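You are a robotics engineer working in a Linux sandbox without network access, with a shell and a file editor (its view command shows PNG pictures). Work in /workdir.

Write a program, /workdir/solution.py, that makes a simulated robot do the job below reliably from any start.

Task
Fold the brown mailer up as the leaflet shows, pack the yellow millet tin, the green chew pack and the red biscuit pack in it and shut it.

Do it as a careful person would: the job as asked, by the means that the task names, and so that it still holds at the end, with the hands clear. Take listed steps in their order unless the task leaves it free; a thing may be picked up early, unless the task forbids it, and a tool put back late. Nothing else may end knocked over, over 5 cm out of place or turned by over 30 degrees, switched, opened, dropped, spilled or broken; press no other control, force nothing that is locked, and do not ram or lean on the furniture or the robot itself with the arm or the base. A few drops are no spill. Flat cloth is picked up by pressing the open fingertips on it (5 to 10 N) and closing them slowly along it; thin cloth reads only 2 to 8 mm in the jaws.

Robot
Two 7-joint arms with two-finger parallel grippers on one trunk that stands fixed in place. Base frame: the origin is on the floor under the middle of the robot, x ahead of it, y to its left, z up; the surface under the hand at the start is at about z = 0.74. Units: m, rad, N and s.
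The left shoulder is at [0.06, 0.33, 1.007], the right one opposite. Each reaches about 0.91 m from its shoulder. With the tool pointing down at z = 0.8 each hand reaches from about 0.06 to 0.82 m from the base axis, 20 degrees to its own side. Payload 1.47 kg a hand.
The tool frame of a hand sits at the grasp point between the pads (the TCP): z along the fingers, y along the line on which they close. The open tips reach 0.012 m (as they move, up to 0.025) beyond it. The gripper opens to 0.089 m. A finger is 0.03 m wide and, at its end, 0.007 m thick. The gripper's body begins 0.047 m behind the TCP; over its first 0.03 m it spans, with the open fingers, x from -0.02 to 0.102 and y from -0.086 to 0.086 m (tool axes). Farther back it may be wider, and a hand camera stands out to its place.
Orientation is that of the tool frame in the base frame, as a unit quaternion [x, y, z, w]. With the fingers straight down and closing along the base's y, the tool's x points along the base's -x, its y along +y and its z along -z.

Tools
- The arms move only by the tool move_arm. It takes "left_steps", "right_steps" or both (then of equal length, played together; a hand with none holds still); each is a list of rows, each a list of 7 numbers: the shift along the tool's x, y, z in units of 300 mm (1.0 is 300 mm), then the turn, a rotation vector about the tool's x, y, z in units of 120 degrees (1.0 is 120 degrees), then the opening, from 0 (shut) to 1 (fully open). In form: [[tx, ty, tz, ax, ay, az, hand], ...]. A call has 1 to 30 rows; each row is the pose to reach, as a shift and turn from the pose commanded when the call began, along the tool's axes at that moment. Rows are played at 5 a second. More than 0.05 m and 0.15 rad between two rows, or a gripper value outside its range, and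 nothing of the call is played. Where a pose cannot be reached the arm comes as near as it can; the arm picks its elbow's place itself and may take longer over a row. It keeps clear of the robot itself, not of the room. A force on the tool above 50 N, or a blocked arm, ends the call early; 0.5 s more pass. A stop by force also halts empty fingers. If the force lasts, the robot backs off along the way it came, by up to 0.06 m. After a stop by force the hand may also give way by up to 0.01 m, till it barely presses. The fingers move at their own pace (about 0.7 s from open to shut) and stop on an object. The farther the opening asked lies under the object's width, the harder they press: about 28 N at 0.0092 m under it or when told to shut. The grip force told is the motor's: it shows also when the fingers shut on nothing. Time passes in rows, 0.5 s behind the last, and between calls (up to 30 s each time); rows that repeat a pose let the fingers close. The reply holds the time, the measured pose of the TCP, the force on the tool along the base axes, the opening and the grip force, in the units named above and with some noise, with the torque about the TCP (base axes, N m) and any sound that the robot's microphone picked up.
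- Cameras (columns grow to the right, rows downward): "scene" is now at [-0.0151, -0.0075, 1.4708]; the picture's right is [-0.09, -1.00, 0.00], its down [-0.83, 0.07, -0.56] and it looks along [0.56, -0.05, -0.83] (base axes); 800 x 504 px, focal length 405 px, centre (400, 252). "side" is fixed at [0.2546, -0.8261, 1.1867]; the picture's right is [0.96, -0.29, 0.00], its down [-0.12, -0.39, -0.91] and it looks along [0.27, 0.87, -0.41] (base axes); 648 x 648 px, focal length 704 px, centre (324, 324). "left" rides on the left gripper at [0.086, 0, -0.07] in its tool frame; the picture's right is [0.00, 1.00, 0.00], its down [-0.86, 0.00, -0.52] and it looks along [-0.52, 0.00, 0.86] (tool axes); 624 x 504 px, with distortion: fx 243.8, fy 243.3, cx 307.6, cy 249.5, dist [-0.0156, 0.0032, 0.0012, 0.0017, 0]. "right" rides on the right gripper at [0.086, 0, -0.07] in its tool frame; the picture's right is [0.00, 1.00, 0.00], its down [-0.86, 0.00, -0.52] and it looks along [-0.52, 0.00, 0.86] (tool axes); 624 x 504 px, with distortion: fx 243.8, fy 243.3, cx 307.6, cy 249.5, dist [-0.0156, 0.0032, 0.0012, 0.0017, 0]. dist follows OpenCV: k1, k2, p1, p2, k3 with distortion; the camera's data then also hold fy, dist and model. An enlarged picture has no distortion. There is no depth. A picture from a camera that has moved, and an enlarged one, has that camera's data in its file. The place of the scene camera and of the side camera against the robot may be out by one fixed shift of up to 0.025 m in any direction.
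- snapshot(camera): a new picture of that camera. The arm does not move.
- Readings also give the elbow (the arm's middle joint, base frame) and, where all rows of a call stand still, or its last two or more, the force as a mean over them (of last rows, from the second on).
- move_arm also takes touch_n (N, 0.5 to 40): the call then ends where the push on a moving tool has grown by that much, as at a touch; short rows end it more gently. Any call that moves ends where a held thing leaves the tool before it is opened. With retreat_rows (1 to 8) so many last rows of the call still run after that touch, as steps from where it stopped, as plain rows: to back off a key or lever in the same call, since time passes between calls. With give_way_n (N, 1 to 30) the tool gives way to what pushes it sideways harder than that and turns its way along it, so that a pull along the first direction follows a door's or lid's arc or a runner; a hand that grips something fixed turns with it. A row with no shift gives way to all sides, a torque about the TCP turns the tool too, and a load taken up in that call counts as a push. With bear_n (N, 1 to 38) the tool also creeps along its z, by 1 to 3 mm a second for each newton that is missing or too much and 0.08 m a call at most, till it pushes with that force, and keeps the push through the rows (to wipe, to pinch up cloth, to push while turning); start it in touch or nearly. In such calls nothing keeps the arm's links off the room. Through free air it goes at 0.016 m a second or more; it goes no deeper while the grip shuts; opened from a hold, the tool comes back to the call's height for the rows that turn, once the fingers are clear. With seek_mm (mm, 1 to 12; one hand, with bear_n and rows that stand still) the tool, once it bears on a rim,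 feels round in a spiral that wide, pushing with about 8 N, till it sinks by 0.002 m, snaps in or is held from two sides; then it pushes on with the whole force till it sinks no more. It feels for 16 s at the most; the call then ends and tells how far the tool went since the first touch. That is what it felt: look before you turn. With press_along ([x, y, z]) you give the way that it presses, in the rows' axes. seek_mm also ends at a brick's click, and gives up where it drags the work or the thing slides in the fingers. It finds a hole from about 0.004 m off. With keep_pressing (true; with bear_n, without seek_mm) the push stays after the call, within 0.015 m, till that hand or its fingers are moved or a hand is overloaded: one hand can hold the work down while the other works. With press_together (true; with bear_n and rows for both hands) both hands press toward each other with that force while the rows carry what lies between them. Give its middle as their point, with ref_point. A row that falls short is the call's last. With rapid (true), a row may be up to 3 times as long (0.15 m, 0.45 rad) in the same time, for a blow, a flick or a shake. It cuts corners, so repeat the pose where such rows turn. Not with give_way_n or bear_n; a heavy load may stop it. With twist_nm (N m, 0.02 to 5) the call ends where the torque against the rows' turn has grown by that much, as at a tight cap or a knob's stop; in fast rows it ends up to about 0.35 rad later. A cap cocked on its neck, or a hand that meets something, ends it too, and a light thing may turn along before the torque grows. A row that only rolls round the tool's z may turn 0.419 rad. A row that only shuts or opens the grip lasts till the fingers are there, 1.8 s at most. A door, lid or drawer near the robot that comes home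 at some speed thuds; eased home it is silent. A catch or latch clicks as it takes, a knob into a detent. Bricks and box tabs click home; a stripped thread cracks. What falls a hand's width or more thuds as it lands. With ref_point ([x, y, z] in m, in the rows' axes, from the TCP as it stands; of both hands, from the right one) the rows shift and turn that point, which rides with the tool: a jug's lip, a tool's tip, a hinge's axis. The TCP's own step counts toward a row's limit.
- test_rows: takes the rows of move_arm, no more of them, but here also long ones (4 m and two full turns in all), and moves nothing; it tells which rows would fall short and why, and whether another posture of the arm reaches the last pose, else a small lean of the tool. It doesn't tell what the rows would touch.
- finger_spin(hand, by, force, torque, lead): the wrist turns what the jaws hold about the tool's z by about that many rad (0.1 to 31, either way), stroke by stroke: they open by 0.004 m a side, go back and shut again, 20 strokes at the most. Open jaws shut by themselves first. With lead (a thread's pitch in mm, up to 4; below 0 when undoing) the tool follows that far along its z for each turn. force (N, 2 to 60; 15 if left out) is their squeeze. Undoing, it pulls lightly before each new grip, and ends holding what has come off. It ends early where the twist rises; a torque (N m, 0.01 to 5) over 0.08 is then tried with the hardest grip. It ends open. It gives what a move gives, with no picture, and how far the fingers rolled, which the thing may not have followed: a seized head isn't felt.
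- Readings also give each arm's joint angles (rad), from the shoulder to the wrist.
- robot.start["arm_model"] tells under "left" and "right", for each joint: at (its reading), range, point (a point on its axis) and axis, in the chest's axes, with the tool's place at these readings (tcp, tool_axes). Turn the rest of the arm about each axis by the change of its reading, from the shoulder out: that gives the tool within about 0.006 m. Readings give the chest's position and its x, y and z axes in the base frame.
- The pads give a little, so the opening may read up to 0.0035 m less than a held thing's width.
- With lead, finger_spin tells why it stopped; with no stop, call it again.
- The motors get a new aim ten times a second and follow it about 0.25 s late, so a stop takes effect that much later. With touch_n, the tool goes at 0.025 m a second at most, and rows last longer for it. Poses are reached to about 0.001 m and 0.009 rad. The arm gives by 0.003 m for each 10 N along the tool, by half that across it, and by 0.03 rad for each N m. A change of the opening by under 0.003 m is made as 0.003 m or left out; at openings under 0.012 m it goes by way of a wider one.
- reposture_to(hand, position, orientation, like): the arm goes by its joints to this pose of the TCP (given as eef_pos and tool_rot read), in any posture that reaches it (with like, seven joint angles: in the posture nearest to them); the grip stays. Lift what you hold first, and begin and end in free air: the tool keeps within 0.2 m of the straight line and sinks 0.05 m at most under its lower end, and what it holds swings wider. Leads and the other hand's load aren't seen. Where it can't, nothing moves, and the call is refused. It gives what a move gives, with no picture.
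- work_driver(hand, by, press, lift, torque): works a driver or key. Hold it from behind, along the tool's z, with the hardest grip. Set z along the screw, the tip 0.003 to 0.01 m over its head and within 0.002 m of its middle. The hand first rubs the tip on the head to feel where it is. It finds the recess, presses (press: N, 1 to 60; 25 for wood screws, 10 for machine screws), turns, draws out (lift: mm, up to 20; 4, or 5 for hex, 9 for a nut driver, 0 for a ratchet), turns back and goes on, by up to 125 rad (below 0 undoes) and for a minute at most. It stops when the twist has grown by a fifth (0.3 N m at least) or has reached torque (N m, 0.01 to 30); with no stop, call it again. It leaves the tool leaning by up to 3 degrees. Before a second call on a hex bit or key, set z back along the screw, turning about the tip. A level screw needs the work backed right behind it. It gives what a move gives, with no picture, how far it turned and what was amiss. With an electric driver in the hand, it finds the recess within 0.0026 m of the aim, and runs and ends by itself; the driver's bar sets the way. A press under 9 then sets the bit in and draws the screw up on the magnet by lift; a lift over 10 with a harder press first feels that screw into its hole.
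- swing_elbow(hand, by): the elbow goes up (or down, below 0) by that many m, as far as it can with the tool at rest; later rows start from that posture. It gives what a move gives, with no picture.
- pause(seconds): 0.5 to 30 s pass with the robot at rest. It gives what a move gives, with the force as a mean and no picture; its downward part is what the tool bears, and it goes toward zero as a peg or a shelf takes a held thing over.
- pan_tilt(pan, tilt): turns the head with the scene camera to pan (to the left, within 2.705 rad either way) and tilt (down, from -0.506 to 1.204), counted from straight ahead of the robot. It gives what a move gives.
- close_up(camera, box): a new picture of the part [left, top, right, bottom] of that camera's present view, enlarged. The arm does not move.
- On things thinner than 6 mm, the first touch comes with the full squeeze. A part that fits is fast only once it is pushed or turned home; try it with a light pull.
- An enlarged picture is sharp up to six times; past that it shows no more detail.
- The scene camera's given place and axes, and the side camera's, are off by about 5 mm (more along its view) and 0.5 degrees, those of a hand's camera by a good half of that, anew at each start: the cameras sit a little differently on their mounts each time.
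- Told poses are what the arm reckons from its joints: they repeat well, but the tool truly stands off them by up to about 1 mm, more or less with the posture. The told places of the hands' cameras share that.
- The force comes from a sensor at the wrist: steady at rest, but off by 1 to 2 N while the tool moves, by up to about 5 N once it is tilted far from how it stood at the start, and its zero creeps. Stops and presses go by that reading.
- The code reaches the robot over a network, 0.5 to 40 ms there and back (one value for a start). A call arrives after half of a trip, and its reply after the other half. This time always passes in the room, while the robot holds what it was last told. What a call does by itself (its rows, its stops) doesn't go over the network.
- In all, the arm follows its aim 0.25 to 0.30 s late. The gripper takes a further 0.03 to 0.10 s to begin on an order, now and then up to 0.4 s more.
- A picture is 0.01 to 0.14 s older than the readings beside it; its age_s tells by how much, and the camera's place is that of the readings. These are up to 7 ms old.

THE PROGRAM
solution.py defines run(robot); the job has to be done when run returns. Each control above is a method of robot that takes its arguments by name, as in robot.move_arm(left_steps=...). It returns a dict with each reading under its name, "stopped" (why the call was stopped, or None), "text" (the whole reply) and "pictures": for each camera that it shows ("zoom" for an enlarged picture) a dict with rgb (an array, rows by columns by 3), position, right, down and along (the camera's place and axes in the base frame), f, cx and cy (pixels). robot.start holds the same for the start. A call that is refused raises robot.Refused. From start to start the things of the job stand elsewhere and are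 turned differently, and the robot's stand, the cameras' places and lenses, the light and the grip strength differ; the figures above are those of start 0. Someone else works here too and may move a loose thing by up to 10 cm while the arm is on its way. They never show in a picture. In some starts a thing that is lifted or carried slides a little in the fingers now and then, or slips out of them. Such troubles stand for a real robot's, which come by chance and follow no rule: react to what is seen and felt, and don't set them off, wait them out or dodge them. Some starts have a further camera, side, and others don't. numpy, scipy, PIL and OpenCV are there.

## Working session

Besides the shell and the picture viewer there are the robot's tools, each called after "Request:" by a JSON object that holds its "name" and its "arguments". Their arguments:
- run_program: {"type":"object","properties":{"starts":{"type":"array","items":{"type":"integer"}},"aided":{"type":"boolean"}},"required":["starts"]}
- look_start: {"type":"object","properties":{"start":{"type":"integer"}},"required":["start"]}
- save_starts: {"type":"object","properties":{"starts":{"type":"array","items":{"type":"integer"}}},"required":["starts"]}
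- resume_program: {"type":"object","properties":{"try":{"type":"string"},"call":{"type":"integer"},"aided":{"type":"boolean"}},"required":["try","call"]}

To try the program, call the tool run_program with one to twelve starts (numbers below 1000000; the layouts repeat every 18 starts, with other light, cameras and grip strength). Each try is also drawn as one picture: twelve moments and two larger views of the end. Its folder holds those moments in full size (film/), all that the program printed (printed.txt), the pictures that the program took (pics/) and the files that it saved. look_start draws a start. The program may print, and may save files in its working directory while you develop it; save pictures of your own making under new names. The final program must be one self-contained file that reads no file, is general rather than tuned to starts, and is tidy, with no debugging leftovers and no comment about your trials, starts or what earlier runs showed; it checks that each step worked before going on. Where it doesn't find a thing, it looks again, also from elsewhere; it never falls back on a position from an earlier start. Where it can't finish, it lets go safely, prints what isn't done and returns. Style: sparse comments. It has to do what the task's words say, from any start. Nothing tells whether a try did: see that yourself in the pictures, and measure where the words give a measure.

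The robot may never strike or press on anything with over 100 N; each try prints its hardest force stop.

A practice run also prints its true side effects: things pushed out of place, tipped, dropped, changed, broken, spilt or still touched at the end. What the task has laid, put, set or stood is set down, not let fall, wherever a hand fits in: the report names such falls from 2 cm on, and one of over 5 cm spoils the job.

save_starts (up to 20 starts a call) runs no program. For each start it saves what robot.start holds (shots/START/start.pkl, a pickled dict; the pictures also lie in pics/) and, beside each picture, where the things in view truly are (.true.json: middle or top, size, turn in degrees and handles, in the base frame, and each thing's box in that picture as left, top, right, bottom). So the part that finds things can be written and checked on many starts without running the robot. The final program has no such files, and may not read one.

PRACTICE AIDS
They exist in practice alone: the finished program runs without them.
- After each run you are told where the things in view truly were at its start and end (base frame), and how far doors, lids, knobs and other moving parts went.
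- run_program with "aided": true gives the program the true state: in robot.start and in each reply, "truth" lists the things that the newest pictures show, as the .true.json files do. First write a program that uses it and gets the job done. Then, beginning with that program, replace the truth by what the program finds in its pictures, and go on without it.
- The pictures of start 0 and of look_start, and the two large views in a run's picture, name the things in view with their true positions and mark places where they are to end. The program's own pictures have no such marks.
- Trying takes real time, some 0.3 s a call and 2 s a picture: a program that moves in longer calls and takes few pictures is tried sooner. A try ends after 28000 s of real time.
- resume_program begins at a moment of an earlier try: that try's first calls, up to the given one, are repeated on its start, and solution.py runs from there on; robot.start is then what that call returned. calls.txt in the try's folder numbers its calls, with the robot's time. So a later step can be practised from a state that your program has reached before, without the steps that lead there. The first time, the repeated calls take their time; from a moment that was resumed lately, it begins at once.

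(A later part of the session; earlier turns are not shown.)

```bash
cd /workdir; cat src/40_view* src/45_sight*
```

```text
class View:
    """One picture and its camera. `mend` is the turn and shift that correct the camera's given place."""

    def __init__(self, picture, mend=(np.eye(3), 0.0)):
        self.rgb, self.f, self.centre = picture["rgb"], picture["f"], vec(picture["cx"], picture["cy"]) - 0.5
        if "dist" in picture:
            lens, plain = ([[self.f, 0, self.centre[0]], [0, fy, self.centre[1]], [0, 0, 1]] for fy in (picture["fy"], self.f))
            self.rgb = cv2.undistort(self.rgb, vec(*lens), vec(*picture["dist"]), None, vec(*plain))
        self.place = mend[0] @ (1000.0 * vec(*picture["position"])) + mend[1]
        self.axes = np.array([picture[k] for k in ("right", "down", "along")]) @ mend[0].T
        self.hidden = np.zeros(self.rgb.shape[:2], np.uint8)
        self.tint = self.card = self.slope = None

    def depth(self, points):
        return (points - self.place) @ self.axes[2]

    def project(self, points):
        v = (points - self.place) @ self.axes.T
        return self.centre + self.f * v[..., :2] / np.maximum(v[..., 2:], 1.0)

    def ground(self, pixels=None, height=0.0):
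        """Where the rays of these pixels, or of all, meet a level plane over the table."""
        if pixels is None:
            pixels = np.stack(np.indices(self.hidden.shape)[::-1], -1)
        rays = (pixels - self.centre) / self.f @ self.axes[:2] + self.axes[2]
        return self.place + rays * (TABLE + height - self.place[2]) / np.minimum(rays[..., 2:], -1e-3)

    def sample(self, image, points):
        u, v = np.moveaxis(self.project(points).astype(np.float32), -1, 0)
        return cv2.remap(image, u, v, cv2.INTER_LINEAR)

    def patch(self, image, xs, ys):
        """An image of this view laid out on a grid on the table."""
        x, y = np.meshgrid(xs, ys, indexing="ij")
        return self.sample(image, np.dstack([x, y, np.full(x.shape, TABLE)]))

    def hide(self, balls):
        for *centre, radius in balls:
            if self.depth(centre) > radius:
                spot = np.clip(self.project(centre), -9000, 9000).astype(int).tolist()
                cv2.circle(self.hidden, spot, int(self.f * radius / self.depth(centre)), 1, -1)

    def table_edge(self):
        """The near edge of the table, where the picture steps up in blue."""
        xs = np.arange(180.0, 480.0)
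        blue = self.patch(self.rgb[..., 2].astype(np.float32), xs, np.arange(-450, 450, 4))
        return xs[5 + np.median(blue[4:] - blue[:-4], axis=1).argmax()]

    def sort_pixels(self, edge):
        """Set `tint`, the log colour against the grey of the table; `card`, which is 1 for card, -1 for
        none and 0 for unknown; and `slope`, the gradient of the brightness within the card."""
        log = np.log(cv2.GaussianBlur(self.rgb.astype(np.float32), (0, 0), 1.0) + 4.0)
        x, y, _ = np.moveaxis(self.ground(), -1, 0)
        light, warmth = log.mean(2), log[..., 0] - log[..., 2]
        known = (self.hidden == 0) & (x > edge) & (abs(y) < 520)
        table = known & (x < edge + 450) & (light > np.percentile(light, 30))
        if table.sum() < 2000:
            raise Failed("the table is not in view")
        table &= abs(warmth - np.percentile(warmth[table], 20)) < 0.1
        self.tint = log - np.median(log[table], axis=0)
        brown = np.clip((cv2.dilate(self.tint[..., 0] - self.tint[..., 2], np.ones((3, 3))) - 0.33) / 0.2, -1, 1)
        self.card = brown * (known & (self.tint.mean(2) > -1.9))
        within = cv2.erode((known & (self.card >= 0)).astype(np.uint8), np.ones((9, 9)))
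        self.slope = np.dstack(np.gradient(light)[::-1]) * within[..., None]

    def spot(self, good, edge, base=0.0):
        """The middle and the direction of the long side of one of the goods, or None if it is not seen."""
        red, green, blue = np.moveaxis(self.tint, -1, 0)
        mask = (good.colour(red - green, green - blue) & (self.tint.max(2) > -2.0)).astype(np.uint8)
        mask = cv2.morphologyEx(mask, cv2.MORPH_OPEN, np.ones((3, 3)))
        blobs = []
        for contour in cv2.findContours(mask, cv2.RETR_EXTERNAL, cv2.CHAIN_APPROX_SIMPLE)[0]:
            points = self.ground(contour[:, 0], base + good.painted[1])[:, :2]
            area, middle = cv2.contourArea(points.astype(np.float32)), points.mean(0)
            if area > 60 and edge - 10 < middle[0] < edge + 620 and abs(middle[1]) < 640:
                blobs.append((area, middle, contour[:, 0]))
        for _, middle, _ in sorted(blobs, key=lambda blob: -blob[0])[:3]:
            pixels = np.vstack([p for _, m, p in blobs if np.linalg.norm(m - middle) < 0.7 * good.size[0]])
            low, high = (cv2.convexHull(self.ground(pixels, base + h)[:, :2].astype(np.float32)) for h in good.painted)
            area, footprint = cv2.intersectConvexConvex(low, high)
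            if 0.25 < area / np.prod(good.size) < 1.7:
                (x, y), (a, b), yaw = cv2.minAreaRect(footprint)
                return x, y, 0.0 if good.round else yaw + 90.0 * (b > a)
        return None


class Match:
    """How well the mailer in some state fits a view. A state has x, y, yaw, the fold angles and `near`,
    by which the camera is nearer than given."""

    PLACE = ("x", "y", "yaw")
    STEP = {"yaw": 0.4, "near": 3.0}
    SLABS = {name: np.array([(x, y, z) for z in (0, 2 * HALF) for x, y in p[3]]) for name, p in PANELS.items()}

    def __init__(self, view, before):
        self.view, self.before = view, before
        self.ray = self.frame(before).world(MIDDLE) - view.place
        self.pixel = np.linalg.norm(self.ray) / view.f
        self.ray /= np.linalg.norm(self.ray)

    @staticmethod
    def frame(state):
        return Frame(state["x"], state["y"], state["yaw"])

    def outlines(self, state):
        frame, nearer = self.frame(state), state.get("near", 0.0) * self.ray
        return {name: self.view.project(frame.world(self.SLABS[name] @ rot.T + shift) - nearer)
                for name, (rot, shift) in placements(state).items()}

    def shape(self, outlines):
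        mask = np.zeros_like(self.view.hidden)
        for outline in outlines.values():
            cv2.fillConvexPoly(mask, cv2.convexHull(np.clip(16 * outline, -2e5, 2e5).astype(np.int32)), 1, shift=4)
        return mask

    def rim(self, outline):
        """The length of a panel's outline, less its hinge, along which the picture has an edge."""
        corner = (outline[:len(outline) // 2] + outline[len(outline) // 2:]) / 2
        side = np.diff(corner, axis=0)
        u, v = (corner[:-1] + np.linspace(0.03, 0.97, 24)[:, None, None] * side).astype(np.float32).T
        slope = cv2.remap(self.view.slope, u, v, cv2.INTER_LINEAR)
        across = np.abs(slope[..., 0] * side[:, 1:] - slope[..., 1] * side[:, :1])
        return np.minimum(10.0 * across, self.pixel * np.linalg.norm(side, axis=1)[:, None]).mean(1).sum()

    def score(self, state, hinges=()):
        """Card covered less table covered, in square mm. Edges of these panels add to it and changes cost a little."""
        outlines = self.outlines(state)
        mask = self.shape(outlines)
        total = cv2.mean(self.view.card, mask)[0] * cv2.countNonZero(mask) * self.pixel ** 2
        return total + sum(4.0 * self.rim(outlines[h]) - 1.5 * abs(state[h] - self.before[h]) for h in hinges)

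    def best(self, states, hinges=()):
        return max(states, key=lambda s: self.score(s, hinges))

    def climb(self, state, keys, strides):
        hinges = [k for k in keys if k in PANELS]
        top = self.score(state, hinges)
        for stride in strides:
            better = True
            while better:
                better = False
                for key, sign in product(keys, (1, -1)):
                    trial = {**state, key: state.get(key, 0.0) + sign * stride * self.STEP.get(key, 1.0)}
                    score = self.score(trial, hinges)
                    if score > top + 1:
                        state, top, better = trial, score, True
        return state

    def refine(self, state, hinges):
        for strides in ((16, 8, 4), (4, 2, 1), (1, 0.5, 0.25)):
            for hinge in hinges:
                state = self.best([state] + [{**state, hinge: a} for a in range(0, 99, 3)], [hinge])
            state = self.climb(state, self.PLACE, strides)
        return state

    def guesses(self, edge):
        """Rough places of the mailer, for when it is not where it was."""
        points = self.view.ground(np.argwhere(self.view.card > 0)[:, ::-1], 10)
        points = points[points[:, 0] < edge + 520]
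        if len(points) < 200:
            return []
        middle = np.average(points, 0, self.view.depth(points) ** 3)
        reach = 180 if self.before["back"] < 20 else 50
        states = [{**self.before, "yaw": yaw, **dict(zip("xy", middle - rz(yaw) @ MIDDLE))}
                  for yaw in self.before["yaw"] + np.arange(-reach, reach, 10)]
        return [self.climb(state, self.PLACE, (32, 16, 8)) for state in sorted(states, key=self.score)[-4:]]

    def agreement(self, state):
        """The lesser of the share of card under the shape and the share of table round it."""
        mask = self.shape(self.outlines(state))
        size = int(30 / self.pixel)
        inside, ring = self.view.card[mask > 0], self.view.card[cv2.dilate(mask, np.ones((size, size))) > mask]
        if (inside > 0).sum() * self.pixel ** 2 < 9000:
            return 0.0
        return min((inside > 0).sum() / (inside != 0).sum(), (ring < 0).sum() / max((ring != 0).sum(), 1))

    def fit(self, hinges, edge):
        state = self.refine(self.before, hinges)
        if self.agreement(state) < 0.88:
            starts = [self.climb(self.before, self.PLACE, (16, 8)), *self.guesses(edge)]
            state = self.best([state] + [self.refine(start, hinges) for start in starts], hinges)
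        return state


class Moves:
    """Ways through the free air. All are planned for the right hand and mirrored for the left."""

    PARK = (250, 0, 230)
    CLEAR = (430, -110, 290)

    def __init__(self, rig):
        self.rig = rig
        self.state = {**dict.fromkeys(PANELS, 0.0), "x": 500.0, "y": 0.0, "yaw": -90.0}

    @property
    def frame(self):
        return Match.frame(self.state)

    @frame.setter
    def frame(self, frame):
        self.state.update(x=frame.origin[0], y=frame.origin[1], yaw=frame.yaw)

    def end(self, side):
        return self.rig.hands[side], self.frame.of(side)

    def home(self, side):
        return self.rig.hands[side], Frame(450, 0, side=side)

    def park(self, side, cam=None):
        hand, home = self.home(side)
        p = hand.at(home)
        aside = pose(self.PARK, np.clip(p[3], -360, -120 if np.hypot(*p[4:6]) > 5 else -90), opening=p[6])
        goal = pose(self.PARK, aside[3] if cam is None else cam, opening=p[6])
        if np.abs(p - goal).max() > 2:
            hand.go(home, moved(p, dz=max(0, 170 - p[2])), aside, step=45)
            hand.unwind(home, goal)

    def stand_clear(self):
        """Draw both hands out of the scene camera's view of the table."""
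        for side in NAME:
            hand, home = self.home(side)
            if np.abs(hand.at(home)[:3] - self.CLEAR).max() > 2:
                self.park(side, -200)
                hand.go(home, pose(self.CLEAR, -200, opening=hand.aim[6]), step=45)

    def reach(self, side, goal, height=170.0, frame=None):
        """Come to a pose from above, having turned the wrist well off to the hand's own side."""
        hand, f = self.rig.hands[side], frame or self.frame.of(side)
        if abs(goal[3] - hand.at(f)[3]) > 45:
            self.park(side, goal[3])
        p = hand.at(f)
        hand.go(f, moved(p, dz=max(0, height - p[2])), moved(goal, dz=max(0, height - goal[2])), goal, settle=2)
        hand.tare()


class Sight(Moves):
    """Finds the mailer and the goods. The scene camera is corrected by a hand camera and by the grips."""

    def __init__(self, rig):
        super().__init__(rig)
        self.mend = np.eye(3), np.zeros(3)
        self.edge = self.backdrop = self.clutter = None
        self.fixed, self.goods = {}, {}

    def snapshot(self, camera):
        return self.rig.robot.snapshot(camera=camera)["pictures"][camera]

    def scene(self, at):
        """The scene camera's view, enlarged round a place."""
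        middle, half = self.backdrop.project(at), vec(324, 270) * self.backdrop.f / self.backdrop.depth(at)
        size = self.backdrop.hidden.shape[::-1]
        middle = np.clip(middle, 0, size)
        box = np.clip([middle - half, middle + half], 0, size).astype(int).ravel().tolist()
        view = View(self.rig.robot.close_up(camera="scene", box=box)["pictures"]["zoom"], self.mend)
        for hand in self.rig.hands.values():
            view.hide(hand.balls())
        if self.clutter is not None:
            view.hidden |= self.backdrop.sample(self.clutter, view.ground()) > 0.5
        view.sort_pixels(self.edge)
        return view

    def hand_view(self, hand):
        view = View(self.snapshot(hand.name))
        view.sort_pixels(self.edge + 20)
        return view

    def from_above(self, x, y, headings):
        side = RIGHT if y < 0 else LEFT
        hand, f = self.rig.hands[side], Frame(min(x, 580), y, side=side)
        self.park(side, headings[0])
        views = []
        for cam in headings:
            hand.go(f, pose(rz(cam) @ vec(30, 0, 260), cam, opening=SPAN), step=45, settle=3)
            views.append(self.hand_view(hand))
        self.stand_clear()
        return views

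    def views(self, at):
        """A place, and then the whole table from ever more sides."""
        yield self.scene(at)
        self.stand_clear()
        places = [vec(self.edge + 240, y, TABLE) for y in (-330, 330, 0)]
        for place in places:
            yield self.scene(place)
        for place in places:
            yield from self.from_above(*place[:2], (-270, -150))

    def correct(self, seen, true, nearer=0.0):
        spin = rz(true.yaw - seen.yaw)
        self.mend = spin @ self.mend[0], spin @ (self.mend[1] + nearer - seen.origin) + true.origin
        self.frame = true

    def set_backdrop(self, picture):
        self.backdrop = View(picture, self.mend)
        self.edge = self.backdrop.table_edge()
        self.backdrop.sort_pixels(self.edge)

    def survey(self):
        """Find the flat blank. Two views of it by a hand camera, half a turn apart so that their errors
        cancel, tell how far off the scene camera is."""
        def sharp(view):
            match = Match(view, self.state)
            state = match.climb(match.fit((), self.edge), (*Match.PLACE, "near"), (4, 2, 1, 0.5, 0.25))
            return {**state, "near": 0.0}, state.get("near", 0.0) * match.ray, match.agreement(state)

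        self.stand_clear()
        for pan in (0.0, 0.0, 0.3, -0.3, 0.0):
            self.rig.robot.pan_tilt(pan=pan, tilt=0.95)
            self.set_backdrop(self.snapshot("scene"))
            self.state = Match(self.backdrop, self.state).fit((), self.edge)
            middle = self.frame.world(MIDDLE)
            self.state, nearer, fit = sharp(self.scene(middle))
            if fit < 0.85:
                continue
            close = [sharp(view) for view in self.from_above(*middle[:2], (-150, -330))]
            picture = self.snapshot("scene")
            after = sharp(self.scene(middle))[0]
            self.note(f"survey {fit:.2f} {[round(c[2], 2) for c in close]} {nearer} {[c[1] for c in close]}")  # dev
            if min(c[2] for c in close) > 0.8 and max(abs(after[k] - self.state[k]) for k in Match.PLACE) < 2:
                self.correct(self.frame, Frame(*(np.mean([c[0][k] for c in close]) for k in Match.PLACE)), nearer)
                self.set_backdrop(picture)
                match = Match(self.backdrop, self.state)
                blank = cv2.dilate(match.shape(match.outlines(self.state)), np.ones((9, 9)))
                self.clutter = cv2.dilate(np.float32(self.backdrop.card > blank), np.ones((5, 5)))
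                return
        raise Failed("the flat mailer is not to be seen")

    def look(self, *hinges, still=False):
        """Find the mailer anew, and the angles of these hinges. With `still` the hands stay where they are."""
        self.state.update(self.fixed)
        hinges = [hinge for hinge in hinges if hinge not in self.fixed]
        at = self.frame.world((0, 50, 50))
        for view in [self.scene(at)] if still else self.views(at):
            match = Match(view, self.state)
            state = match.fit(hinges, self.edge)
            self.saw(match, state, hinges)  # dev
            if match.agreement(state) > 0.75:
                self.state = state
                return
        raise Failed("the mailer is not to be seen")

    def confirm(self, *hinges, pinned=None):
        """Look again once a hand holds the mailer. A grip sets its turn, and its place along the pinned
        axis, more truly than the camera can tell."""
        planned = self.frame
        self.look(*hinges, still=True)
        off = planned.local(self.frame.origin)
        if np.abs(off).max() > 14 or abs(wrap(self.frame.yaw - planned.yaw)) > 6:
            raise Failed("the mailer has moved")
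        if pinned is not None and abs(off[pinned]) < 6:
            off[pinned] = 0.0
            self.correct(self.frame, Frame(*planned.world(off)[:2], planned.yaw))

    def find(self, name, hand=None):
        at = vec(*self.goods.get(name, (self.edge + 240, 0))[:2], TABLE)
        for view in chain([self.hand_view(hand)] if hand else [], self.views(at)):
            found = view.spot(GOODS[name], self.edge)
            self.found(name, found, view)  # dev
            if found:
                self.goods[name] = found
                return found
        raise Failed(f"the {name} is not to be seen")

    def held_off(self, hand, f):
        """How far along y the thing in an upright hand sits from the middle of the fingers."""
        tip = hand.felt(f)
        view = self.hand_view(hand)
        found = view.spot(GOODS[hand.load], self.edge, tip[2] - 5)
        self.found(hand.load, found, view)  # dev
        off = f.local(vec(*found[:2], 0))[1] - tip[1] if found else 0.0
        return off if 6 < abs(off) < 45 else 0.0

    def bare(self, x, y):
        around = np.arange(-55, 56, 5)
        warmth = self.backdrop.tint[..., 0] - self.backdrop.tint[..., 2]
        return np.abs(self.backdrop.patch(warmth, x + around, y + around)).max() < 0.3
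```

```bash
cd /workdir; cat src/50_grips* src/60_fold*
```

```text
class Grips(Sight):
    """Ways to hold the mailer."""

    DRAG_SPOTS = [((135, 0), (-135, 0)), ((0, -92), (0, 262)), ((0, -92), (0, 190)),
                  ((120, -87), (-113, 182)), ((-120, -87), (113, 182))]

    def hold(self, side, x, y, force=18.0, lean=(25, 0), cam=-360, opening=0.0, z=2 * HALF, height=170.0):
        hand, f = self.end(side)
        spot = against((x, y, z), UP, cam, lean, opening)
        self.reach(side, moved(spot, dz=12), height)
        hand.go(f, moved(spot, dz=-0.3 * force), step=5, settle=1)
        hand.bear(f, force * UP)

    def let_go(self, side):
        hand, f = self.end(side)
        hand.go(f, moved(hand.felt(f), dz=1, opening=hand.aim[6]), moved(hand.felt(f), dz=15, opening=hand.aim[6]), step=6)

    @staticmethod
    def on_front(angle, cam):
        return pose(Crease((42, -56.3, HALF), (0, -1, 0)).at(angle, 34), cam, ((angle - 90) / 3, angle - 90))

    def pinch(self, side, above, astride, closed):
        """Come down over a wall and shut the fingers on it."""
        hand, f = self.end(side)
        self.reach(side, above)
        if not hand.go(f, astride, step=5, touch_n=6):
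            raise Failed("a finger came down on the card")
        hand.go(f, moved(closed, opening=12), closed, step=4, settle=3)
        self.note(f"pinch w={hand.width():.1f}")  # dev
        if not 1.5 < hand.width() < 12:
            raise Failed("the fingers missed the wall")

    def grip_front(self, side, cam):
        """Take the front wall between the fingers, which stands it upright."""
        out = 33 * cos(np.clip(self.state["front"], 45, 90))
        above = pose((42, -56.3 - out, 80), cam, opening=40 + out)
        self.pinch(side, above, moved(above, dz=-44), self.on_front(90, cam))
        self.state["front"] = 90.0

    def pinch_end(self, side):
        """Take both ears at one end, or the finished side wall, between the fingers."""
        above = pose((96, 0, 80), -90, opening=44)
        self.pinch(side, above, moved(above, dz=-50), pose((95, 0, 30), -90))
        self.state.update({("front ear", side): 90.0, ("back ear", side): 90.0})

    def release(self, side, opening=30.0):
        hand, f = self.end(side)
        p = hand.felt(f)
        hand.go(f, moved(p, opening=hand.aim[6]), moved(p, opening=opening), settle=2)
        hand.go(f, moved(p, *-60 * attitude(*p[3:6])[:, 2], opening=opening), step=15)

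    def drag(self, shift, spin):
        """Slide and turn the flat blank under one finger of each hand, on two panels far apart."""
        before = self.frame

        def blank(t):
            yaw = before.yaw + t * spin
            return Frame(*((before.world(MIDDLE) - rz(yaw) @ MIDDLE)[:2] + t * shift), yaw)

        def stage(t, pair, side=RIGHT):
            right, left = blank(t).world([(*p, 0) for p in pair])[:, :2]
            return Frame(*(right + left) / 2, np.degrees(np.arctan2(*(right - left)[::-1])), side)

        def awkward(pair):
            x, y, _ = np.array([blank(t).world([(*p, 0) for p in pair]) for t in (0, 1)]).T
            beyond = max(0, self.edge + 25 - x.min(), np.hypot(x - 60, y + [[330], [-330]]).max() - 690)
            return abs(stage(0.5, pair).yaw + 90) + 3 * beyond

        pair = min((pair[::order] for pair in self.DRAG_SPOTS for order in (1, -1)), key=awkward)
        spot = against((np.hypot(*np.subtract(*pair)) / 2, 0, 2 * HALF), UP, -270, (15, 0))
        frames = {hand: stage(0, pair, side) for side, hand in self.rig.hands.items()}
        for hand in frames:
            if hand.aim[2] > TABLE + 60:
                self.park(hand.side, -270)
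        self.rig.move({h: [f.to_base(moved(spot, dz=dz)) for dz in (40, 12)] for h, f in frames.items()}, settle=2)
        for hand in frames:
            hand.tare()
        self.rig.move({h: [f.to_base(moved(spot, dz=-2.5))] for h, f in frames.items()}, step=5, settle=1)
        for hand, f in frames.items():
            hand.bear(f, 5.5 * UP, 3)
        way = {h: [stage(t, pair, h.side).to_base(h.at(f)) for t in np.linspace(0, 1, 7)] for h, f in frames.items()}
        self.rig.move(way, step=12, settle=1, touch_n=35)
        self.frame = blank(0.8)
        self.note(f"dragged {pair} {stage(0.5, pair).yaw + 90:.0f} by {shift} {spin:.0f}")  # dev
        self.rig.move({h: [moved(h.aim, dz=6), moved(h.aim, dz=40)] for h in frames}, step=15)


class Folds(Grips):
    def engage(self, hand, f, out, preload, on_table):
        """Creep against a cut edge until it pushes back, with the tip kept on the table if it stands there."""
        for _ in range(14):
            force = hand.force(f)
            lack = preload + 0.8 * on_table - force @ out
            if abs(lack) < 0.8:
                return
            sink = np.clip(0.4 * (force[2] - 2.5), -1.5, 1.0) - 0.2 * lack / preload if on_table else 0.0
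            stride = 3.5 if lack > preload - 0.5 else 2.0
            hand.go(f, moved(hand.at(f), *(sink * UP - np.clip(0.6 * lack, -2, stride) * out)), step=2, settle=1)
        if hand.force(f) @ out < preload / 2:
            raise Failed("found no edge to lift")

    def carry(self, hand, f, crease, radius, angles, preload, lean=0.0):
        """Lead the engaged edge round its crease. False if it slipped off the finger."""
        for a0, a1 in zip(angles, angles[1:]):
            start = moved(hand.at(f), *-crease.at(a0, radius))
            way = [moved(start, *crease.at(a, radius - 0.3)) for a in np.linspace(a0, a1, 5)[1:]]
            for p, a in zip(way, np.linspace(a0, a1, 5)[1:]):
                p[4] += np.interp(a, (50, 90), (0, lean)) - np.interp(a0, (50, 90), (0, lean))
            hand.go(f, *way, step=10, settle=1)
            force = hand.force(f)
            self.note(f"carry {a1} rad={force @ crease.along(a1):.1f} tan={force @ crease.outward(a1):.1f}")  # dev
            if a1 < 70 and np.linalg.norm(force) < 0.7:
                hand.go(f, moved(hand.at(f), *(25 * crease.away + 5 * UP)), step=8)
                return False
            lack = preload * np.interp(a1, (30, 60), (1.0, 0.4)) - force @ crease.along(a1)
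            if a1 < 60 and abs(lack) > 0.8:
                hand.go(f, moved(hand.at(f), *-np.clip(0.4 * lack, -2, 1.5) * crease.along(a1)))
        return True

    def ease_off(self, hand, f, crease, radius, a0, a1):
        start = moved(hand.at(f), *-crease.at(a0, radius))
        way = [moved(start, *crease.at(a, radius)) for a in np.linspace(a0, a1, 6)[1:]]
        hand.go(f, *way, moved(way[-1], *25 * crease.along(min(a1, 30))), step=12)

    def lift_front(self, side):
        """Hook up the front wall where it overhangs the table."""
        hand, f = self.end(side)
        crease = Crease((50, -56.3, HALF), (0, -1, 0))
        self.reach(side, pose((50, -148, 15), -270, (0, -12)))
        hand.go(f, pose((50, -146, -8), -270, (0, -12)), pose((50, -139, -8), -270, (0, -12)), step=6, settle=2)
        self.engage(hand, f, crease.away, 5.5, False)
        if not self.carry(hand, f, crease, 66, (0, 8, 16, 26, 38, 55, 92), 5.5):
            raise Failed("the front wall slipped off the finger")
        self.ease_off(hand, f, crease, 66, 92, 40)

    def lift_back(self, side):
        """Raise the lid and back wall by the edge of a wing. Friction on the cut edge lifts them just far
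        enough to stay off the table; then the finger takes them from lower down."""
        hand, f = self.end(side)
        crease, radius, out = Crease((110, 56.3, HALF), (0, 1, 0)), 161.9, rz(-19) @ vec(0, 1, 0)

        def beside(gap, z):
            return pose(crease.at(0, radius + gap) + FINGER * out + (z - HALF) * UP, -379)

        self.reach(side, beside(12, 14))
        for preload in (6, 7, 8, 8, 9):
            hand.go(f, beside(6.5, 10), beside(6.5, -1), step=4, settle=2)
            self.engage(hand, f, out, preload, True)
            lifted = self.carry(hand, f, crease, radius, (0, 1, 2.5, 6, 14, 25, 38), preload)
            if lifted:
                self.ease_off(hand, f, crease, radius, 38, 10)
            hand.go(f, beside(20, 14), beside(18, 3.5), step=8, settle=2)
            hand.tare()
            self.note("rest")  # dev
            if lifted:
                break
        hand.go(f, beside(8, 3.5), step=4, settle=1)
        self.engage(hand, f, out, 3.0, False)
        if not self.carry(hand, f, crease, radius, (9, 17, 27, 38, 50, 65, 85, 105), 4.0, 12.0):
            raise Failed("the lid slipped off the finger")
        self.ease_off(hand, f, crease, radius, 105, 45)

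    def overfold(self, side, sense):
        """Push the front (sense -1) or back wall far past upright, so that it springs back to nearly upright."""
        hand, f = self.end(side)
        away = vec(0, sense, 0)

        def finger(a, x=55.0, r=56.0):
            lean = np.interp(a, (110, 122, 147), (0, 15, 5)) if sense > 0 else 0
            return pose(Crease((x, sense * 56.3, HALF), away).at(a, r, HALF) + FINGER * away, -360, (12, lean))

        far = (112, 148) if sense > 0 else (-35, 56)
        first = self.state["back" if sense > 0 else "front"] - (8 if sense > 0 else 18)
        self.reach(side, finger(first, far[0], far[1] + 35), 260 if sense > 0 else 170)
        hand.go(f, *(finger(a, *far) for a in np.linspace(first, 122, 18)), step=14)
        self.note("122")  # dev
        inward = [finger(124, 55, far[1] - 3), finger(126)] if sense > 0 else []
        x = 55 if sense > 0 else far[0]
        hand.go(f, *inward, finger(135, x), step=12, settle=1)
        for a in (142, 148, 153, 157)[:4 if sense > 0 else 3]:
            hand.go(f, finger(a, x), step=4, settle=1)
            self.note(f"over {a}")  # dev
            if np.linalg.norm(hand.force(f)) > 11:
                break
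        outward = [finger(120, 55, far[1] - 3)] if sense > 0 else []
        hand.go(f, finger(135, x), finger(122, x), *outward, *(finger(a, *far) for a in np.linspace(118, 66, 8)),
                finger(66, far[0], far[1] + 35), step=14)
        self.note("free")  # dev

    def sweep(self, side, finger, behind, top):
        """Fold a small panel inward with the side of a finger, the hand lying out to the side."""
        hand, f = self.end(side)
        start = moved(finger(0), dy=behind)
        self.reach(side, moved(start, 60, 0, 15))
        hand.go(f, start, step=15)
        self.note("at")  # dev
        hand.go(f, *(finger(a) for a in np.linspace(0, 90, 10)), step=10)
        self.note("90")  # dev
        hand.go(f, *(finger(a) for a in np.linspace(90, top, 10)), step=8, settle=1)
        self.note("top")  # dev
        hand.go(f, *(finger(a) for a in np.linspace(top, 72, 8)), moved(finger(72), 50, 0, 25), step=12)
        self.note("free")  # dev

    def fold_ear(self, side, sense):
        """An ear is first pushed low down and far out, since else its wall gives way in its stead."""
        def finger(a):
            wall = np.interp(a, (0, 40, 90, 168), (78, 86, 86, 70)) if sense > 0 else 90
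            hinge = (95, sense * (56.3 + 31 * cos(wall)), HALF + 31 * sin(wall))
            crease = Crease(hinge, (1, 0, 0), (0, -sense * sin(wall), cos(wall)))
            return crease.push(a, 47, -270, (np.interp(a, (40, 90), (55, 60)), 0))

        self.sweep(side, finger, 25 * sense, 168)

    def erect(self, side):
        """Press on the top edges of both ears and close the fingers, which draws both long walls upright."""
        hand, f = self.end(side)
        self.reach(side, pose((98, 0, 84), -360, (0, -2), 84))
        for y, z, opening in ((0, 62, 84), (-1, 57, 76), (-2, 53, 68), (-3, 49, 62)):
            hand.go(f, pose((98, y, z), -360, (0, -2), opening), step=3, settle=1)
            self.note(f"erect {opening} z={hand.felt(f)[2]:.1f}")  # dev

    def roll(self, side):
        """Stand the outer wall up and turn the inner wall over it with one finger while the other backs it."""
        hand, f = self.end(side)
        holder, g = self.end(-side)
        outer = Crease((98.3, 6, HALF), (1, 0, 0))
        top, inner = Crease((98.3, 6, 67.55), UP, (-1, 0, 0)), Crease((91.7, 6, 67.55), UP, (-1, 0, 0))

        def finger(crease, a, r, out, opening):
            return against(crease.at(a, r, HALF), crease.outward(a), -270, (out, -35), opening, -1)

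        def backed(a):
            out, opening = np.interp(a, (90, 150), (20, 0)), 50.0
            for _ in range(4):
                p = finger(inner, a, np.interp(a, (90, 150), (46, 44)), out, opening)
                opening += 100.2 - (p[:3] + attitude(*p[3:6]) @ vec(0, opening / 2, 0))[0]
            return moved(p, dy=np.interp(a, (90, 150), (0, 14)))

        wide = backed(90)[6]

        def over(a):
            return finger(top, a, 52.6, 20, wide) if a < 90 else backed(a)

        def under(a):
            lean = np.interp(a, (30, 90), (40, 20)), np.interp(a, (15, 70), (0, -35))
            opening = np.interp(a, (35, 80), (0, wide))
            return pose(outer.at(a, 119, HALF), -270, lean, opening, (0, -opening / 2 - FINGER, 0))

        self.reach(side, moved(under(5), 45, 0, 5))
        held = holder.at(g)
        holder.go(g, moved(held, dz=10) + vec(0, 0, 0, 0, 4.5, 0, 0), step=4, settle=1)
        hand.go(f, under(5), step=10)
        holder.go(g, moved(held, dz=-2), step=4, settle=1)
        self.note("under")  # dev
        hand.go(f, *(under(a) for a in np.linspace(5, 90, 18)), step=12, settle=1)
        self.note("outer")  # dev
        hand.go(f, *(over(a) for a in np.linspace(0, 90, 11)), step=8, settle=1)
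        self.note("top")  # dev
        hand.go(f, *(over(a) for a in np.linspace(90, 150, 12)), step=6)
        self.note(f"150 w={hand.width():.1f}")  # dev

    def seat(self, side):
        """Pinch the rolled wall low down and press on it with the palm until its tabs click. The slots take
        them only within a millimetre, so the fingers work the inner wall to and fro under a light push."""
        hand, f = self.end(side)
        heard = self.rig.clicks

        def astride(opening, z=29.0):
            return pose((100.2 - max(opening, 9.8) / 2, 20, z), -270, (0, -35), opening)

        for _ in range(4):
            way = np.linspace(hand.width() + 2, 12, 6)
            hand.go(f, *(astride(o, z) for o, z in zip(way, np.linspace(26, 29, 6))), astride(0), step=3, settle=3)
            self.note(f"pinch w={hand.width():.1f}")  # dev
            if hand.width() < 11:
                break
        else:
            raise Failed("the inner wall does not go down")
        hand.go(f, moved(astride(0), opening=14), settle=3)
        hand.tare()
        hand.go(f, moved(hand.at(f), dz=-9), step=4, settle=1)
        for force in (8, 8, 16, 5, 12, 36):
            hand.bear(f, force * UP, 4)
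            self.note(f"pressed z={hand.felt(f)[2]:.1f}")  # dev
            if self.rig.clicks > heard:
                break
            for opening in (0, 14):
                hand.go(f, moved(hand.at(f), opening=opening), settle=3)
        hand.bear(f, 24 * UP, 3)
        if self.rig.clicks > heard:
            self.fixed.update({(part, side): 90.0 for part in ("outer", "top", "inner", "front ear", "back ear")})
        self.release(side)
        self.note("released")  # dev
```

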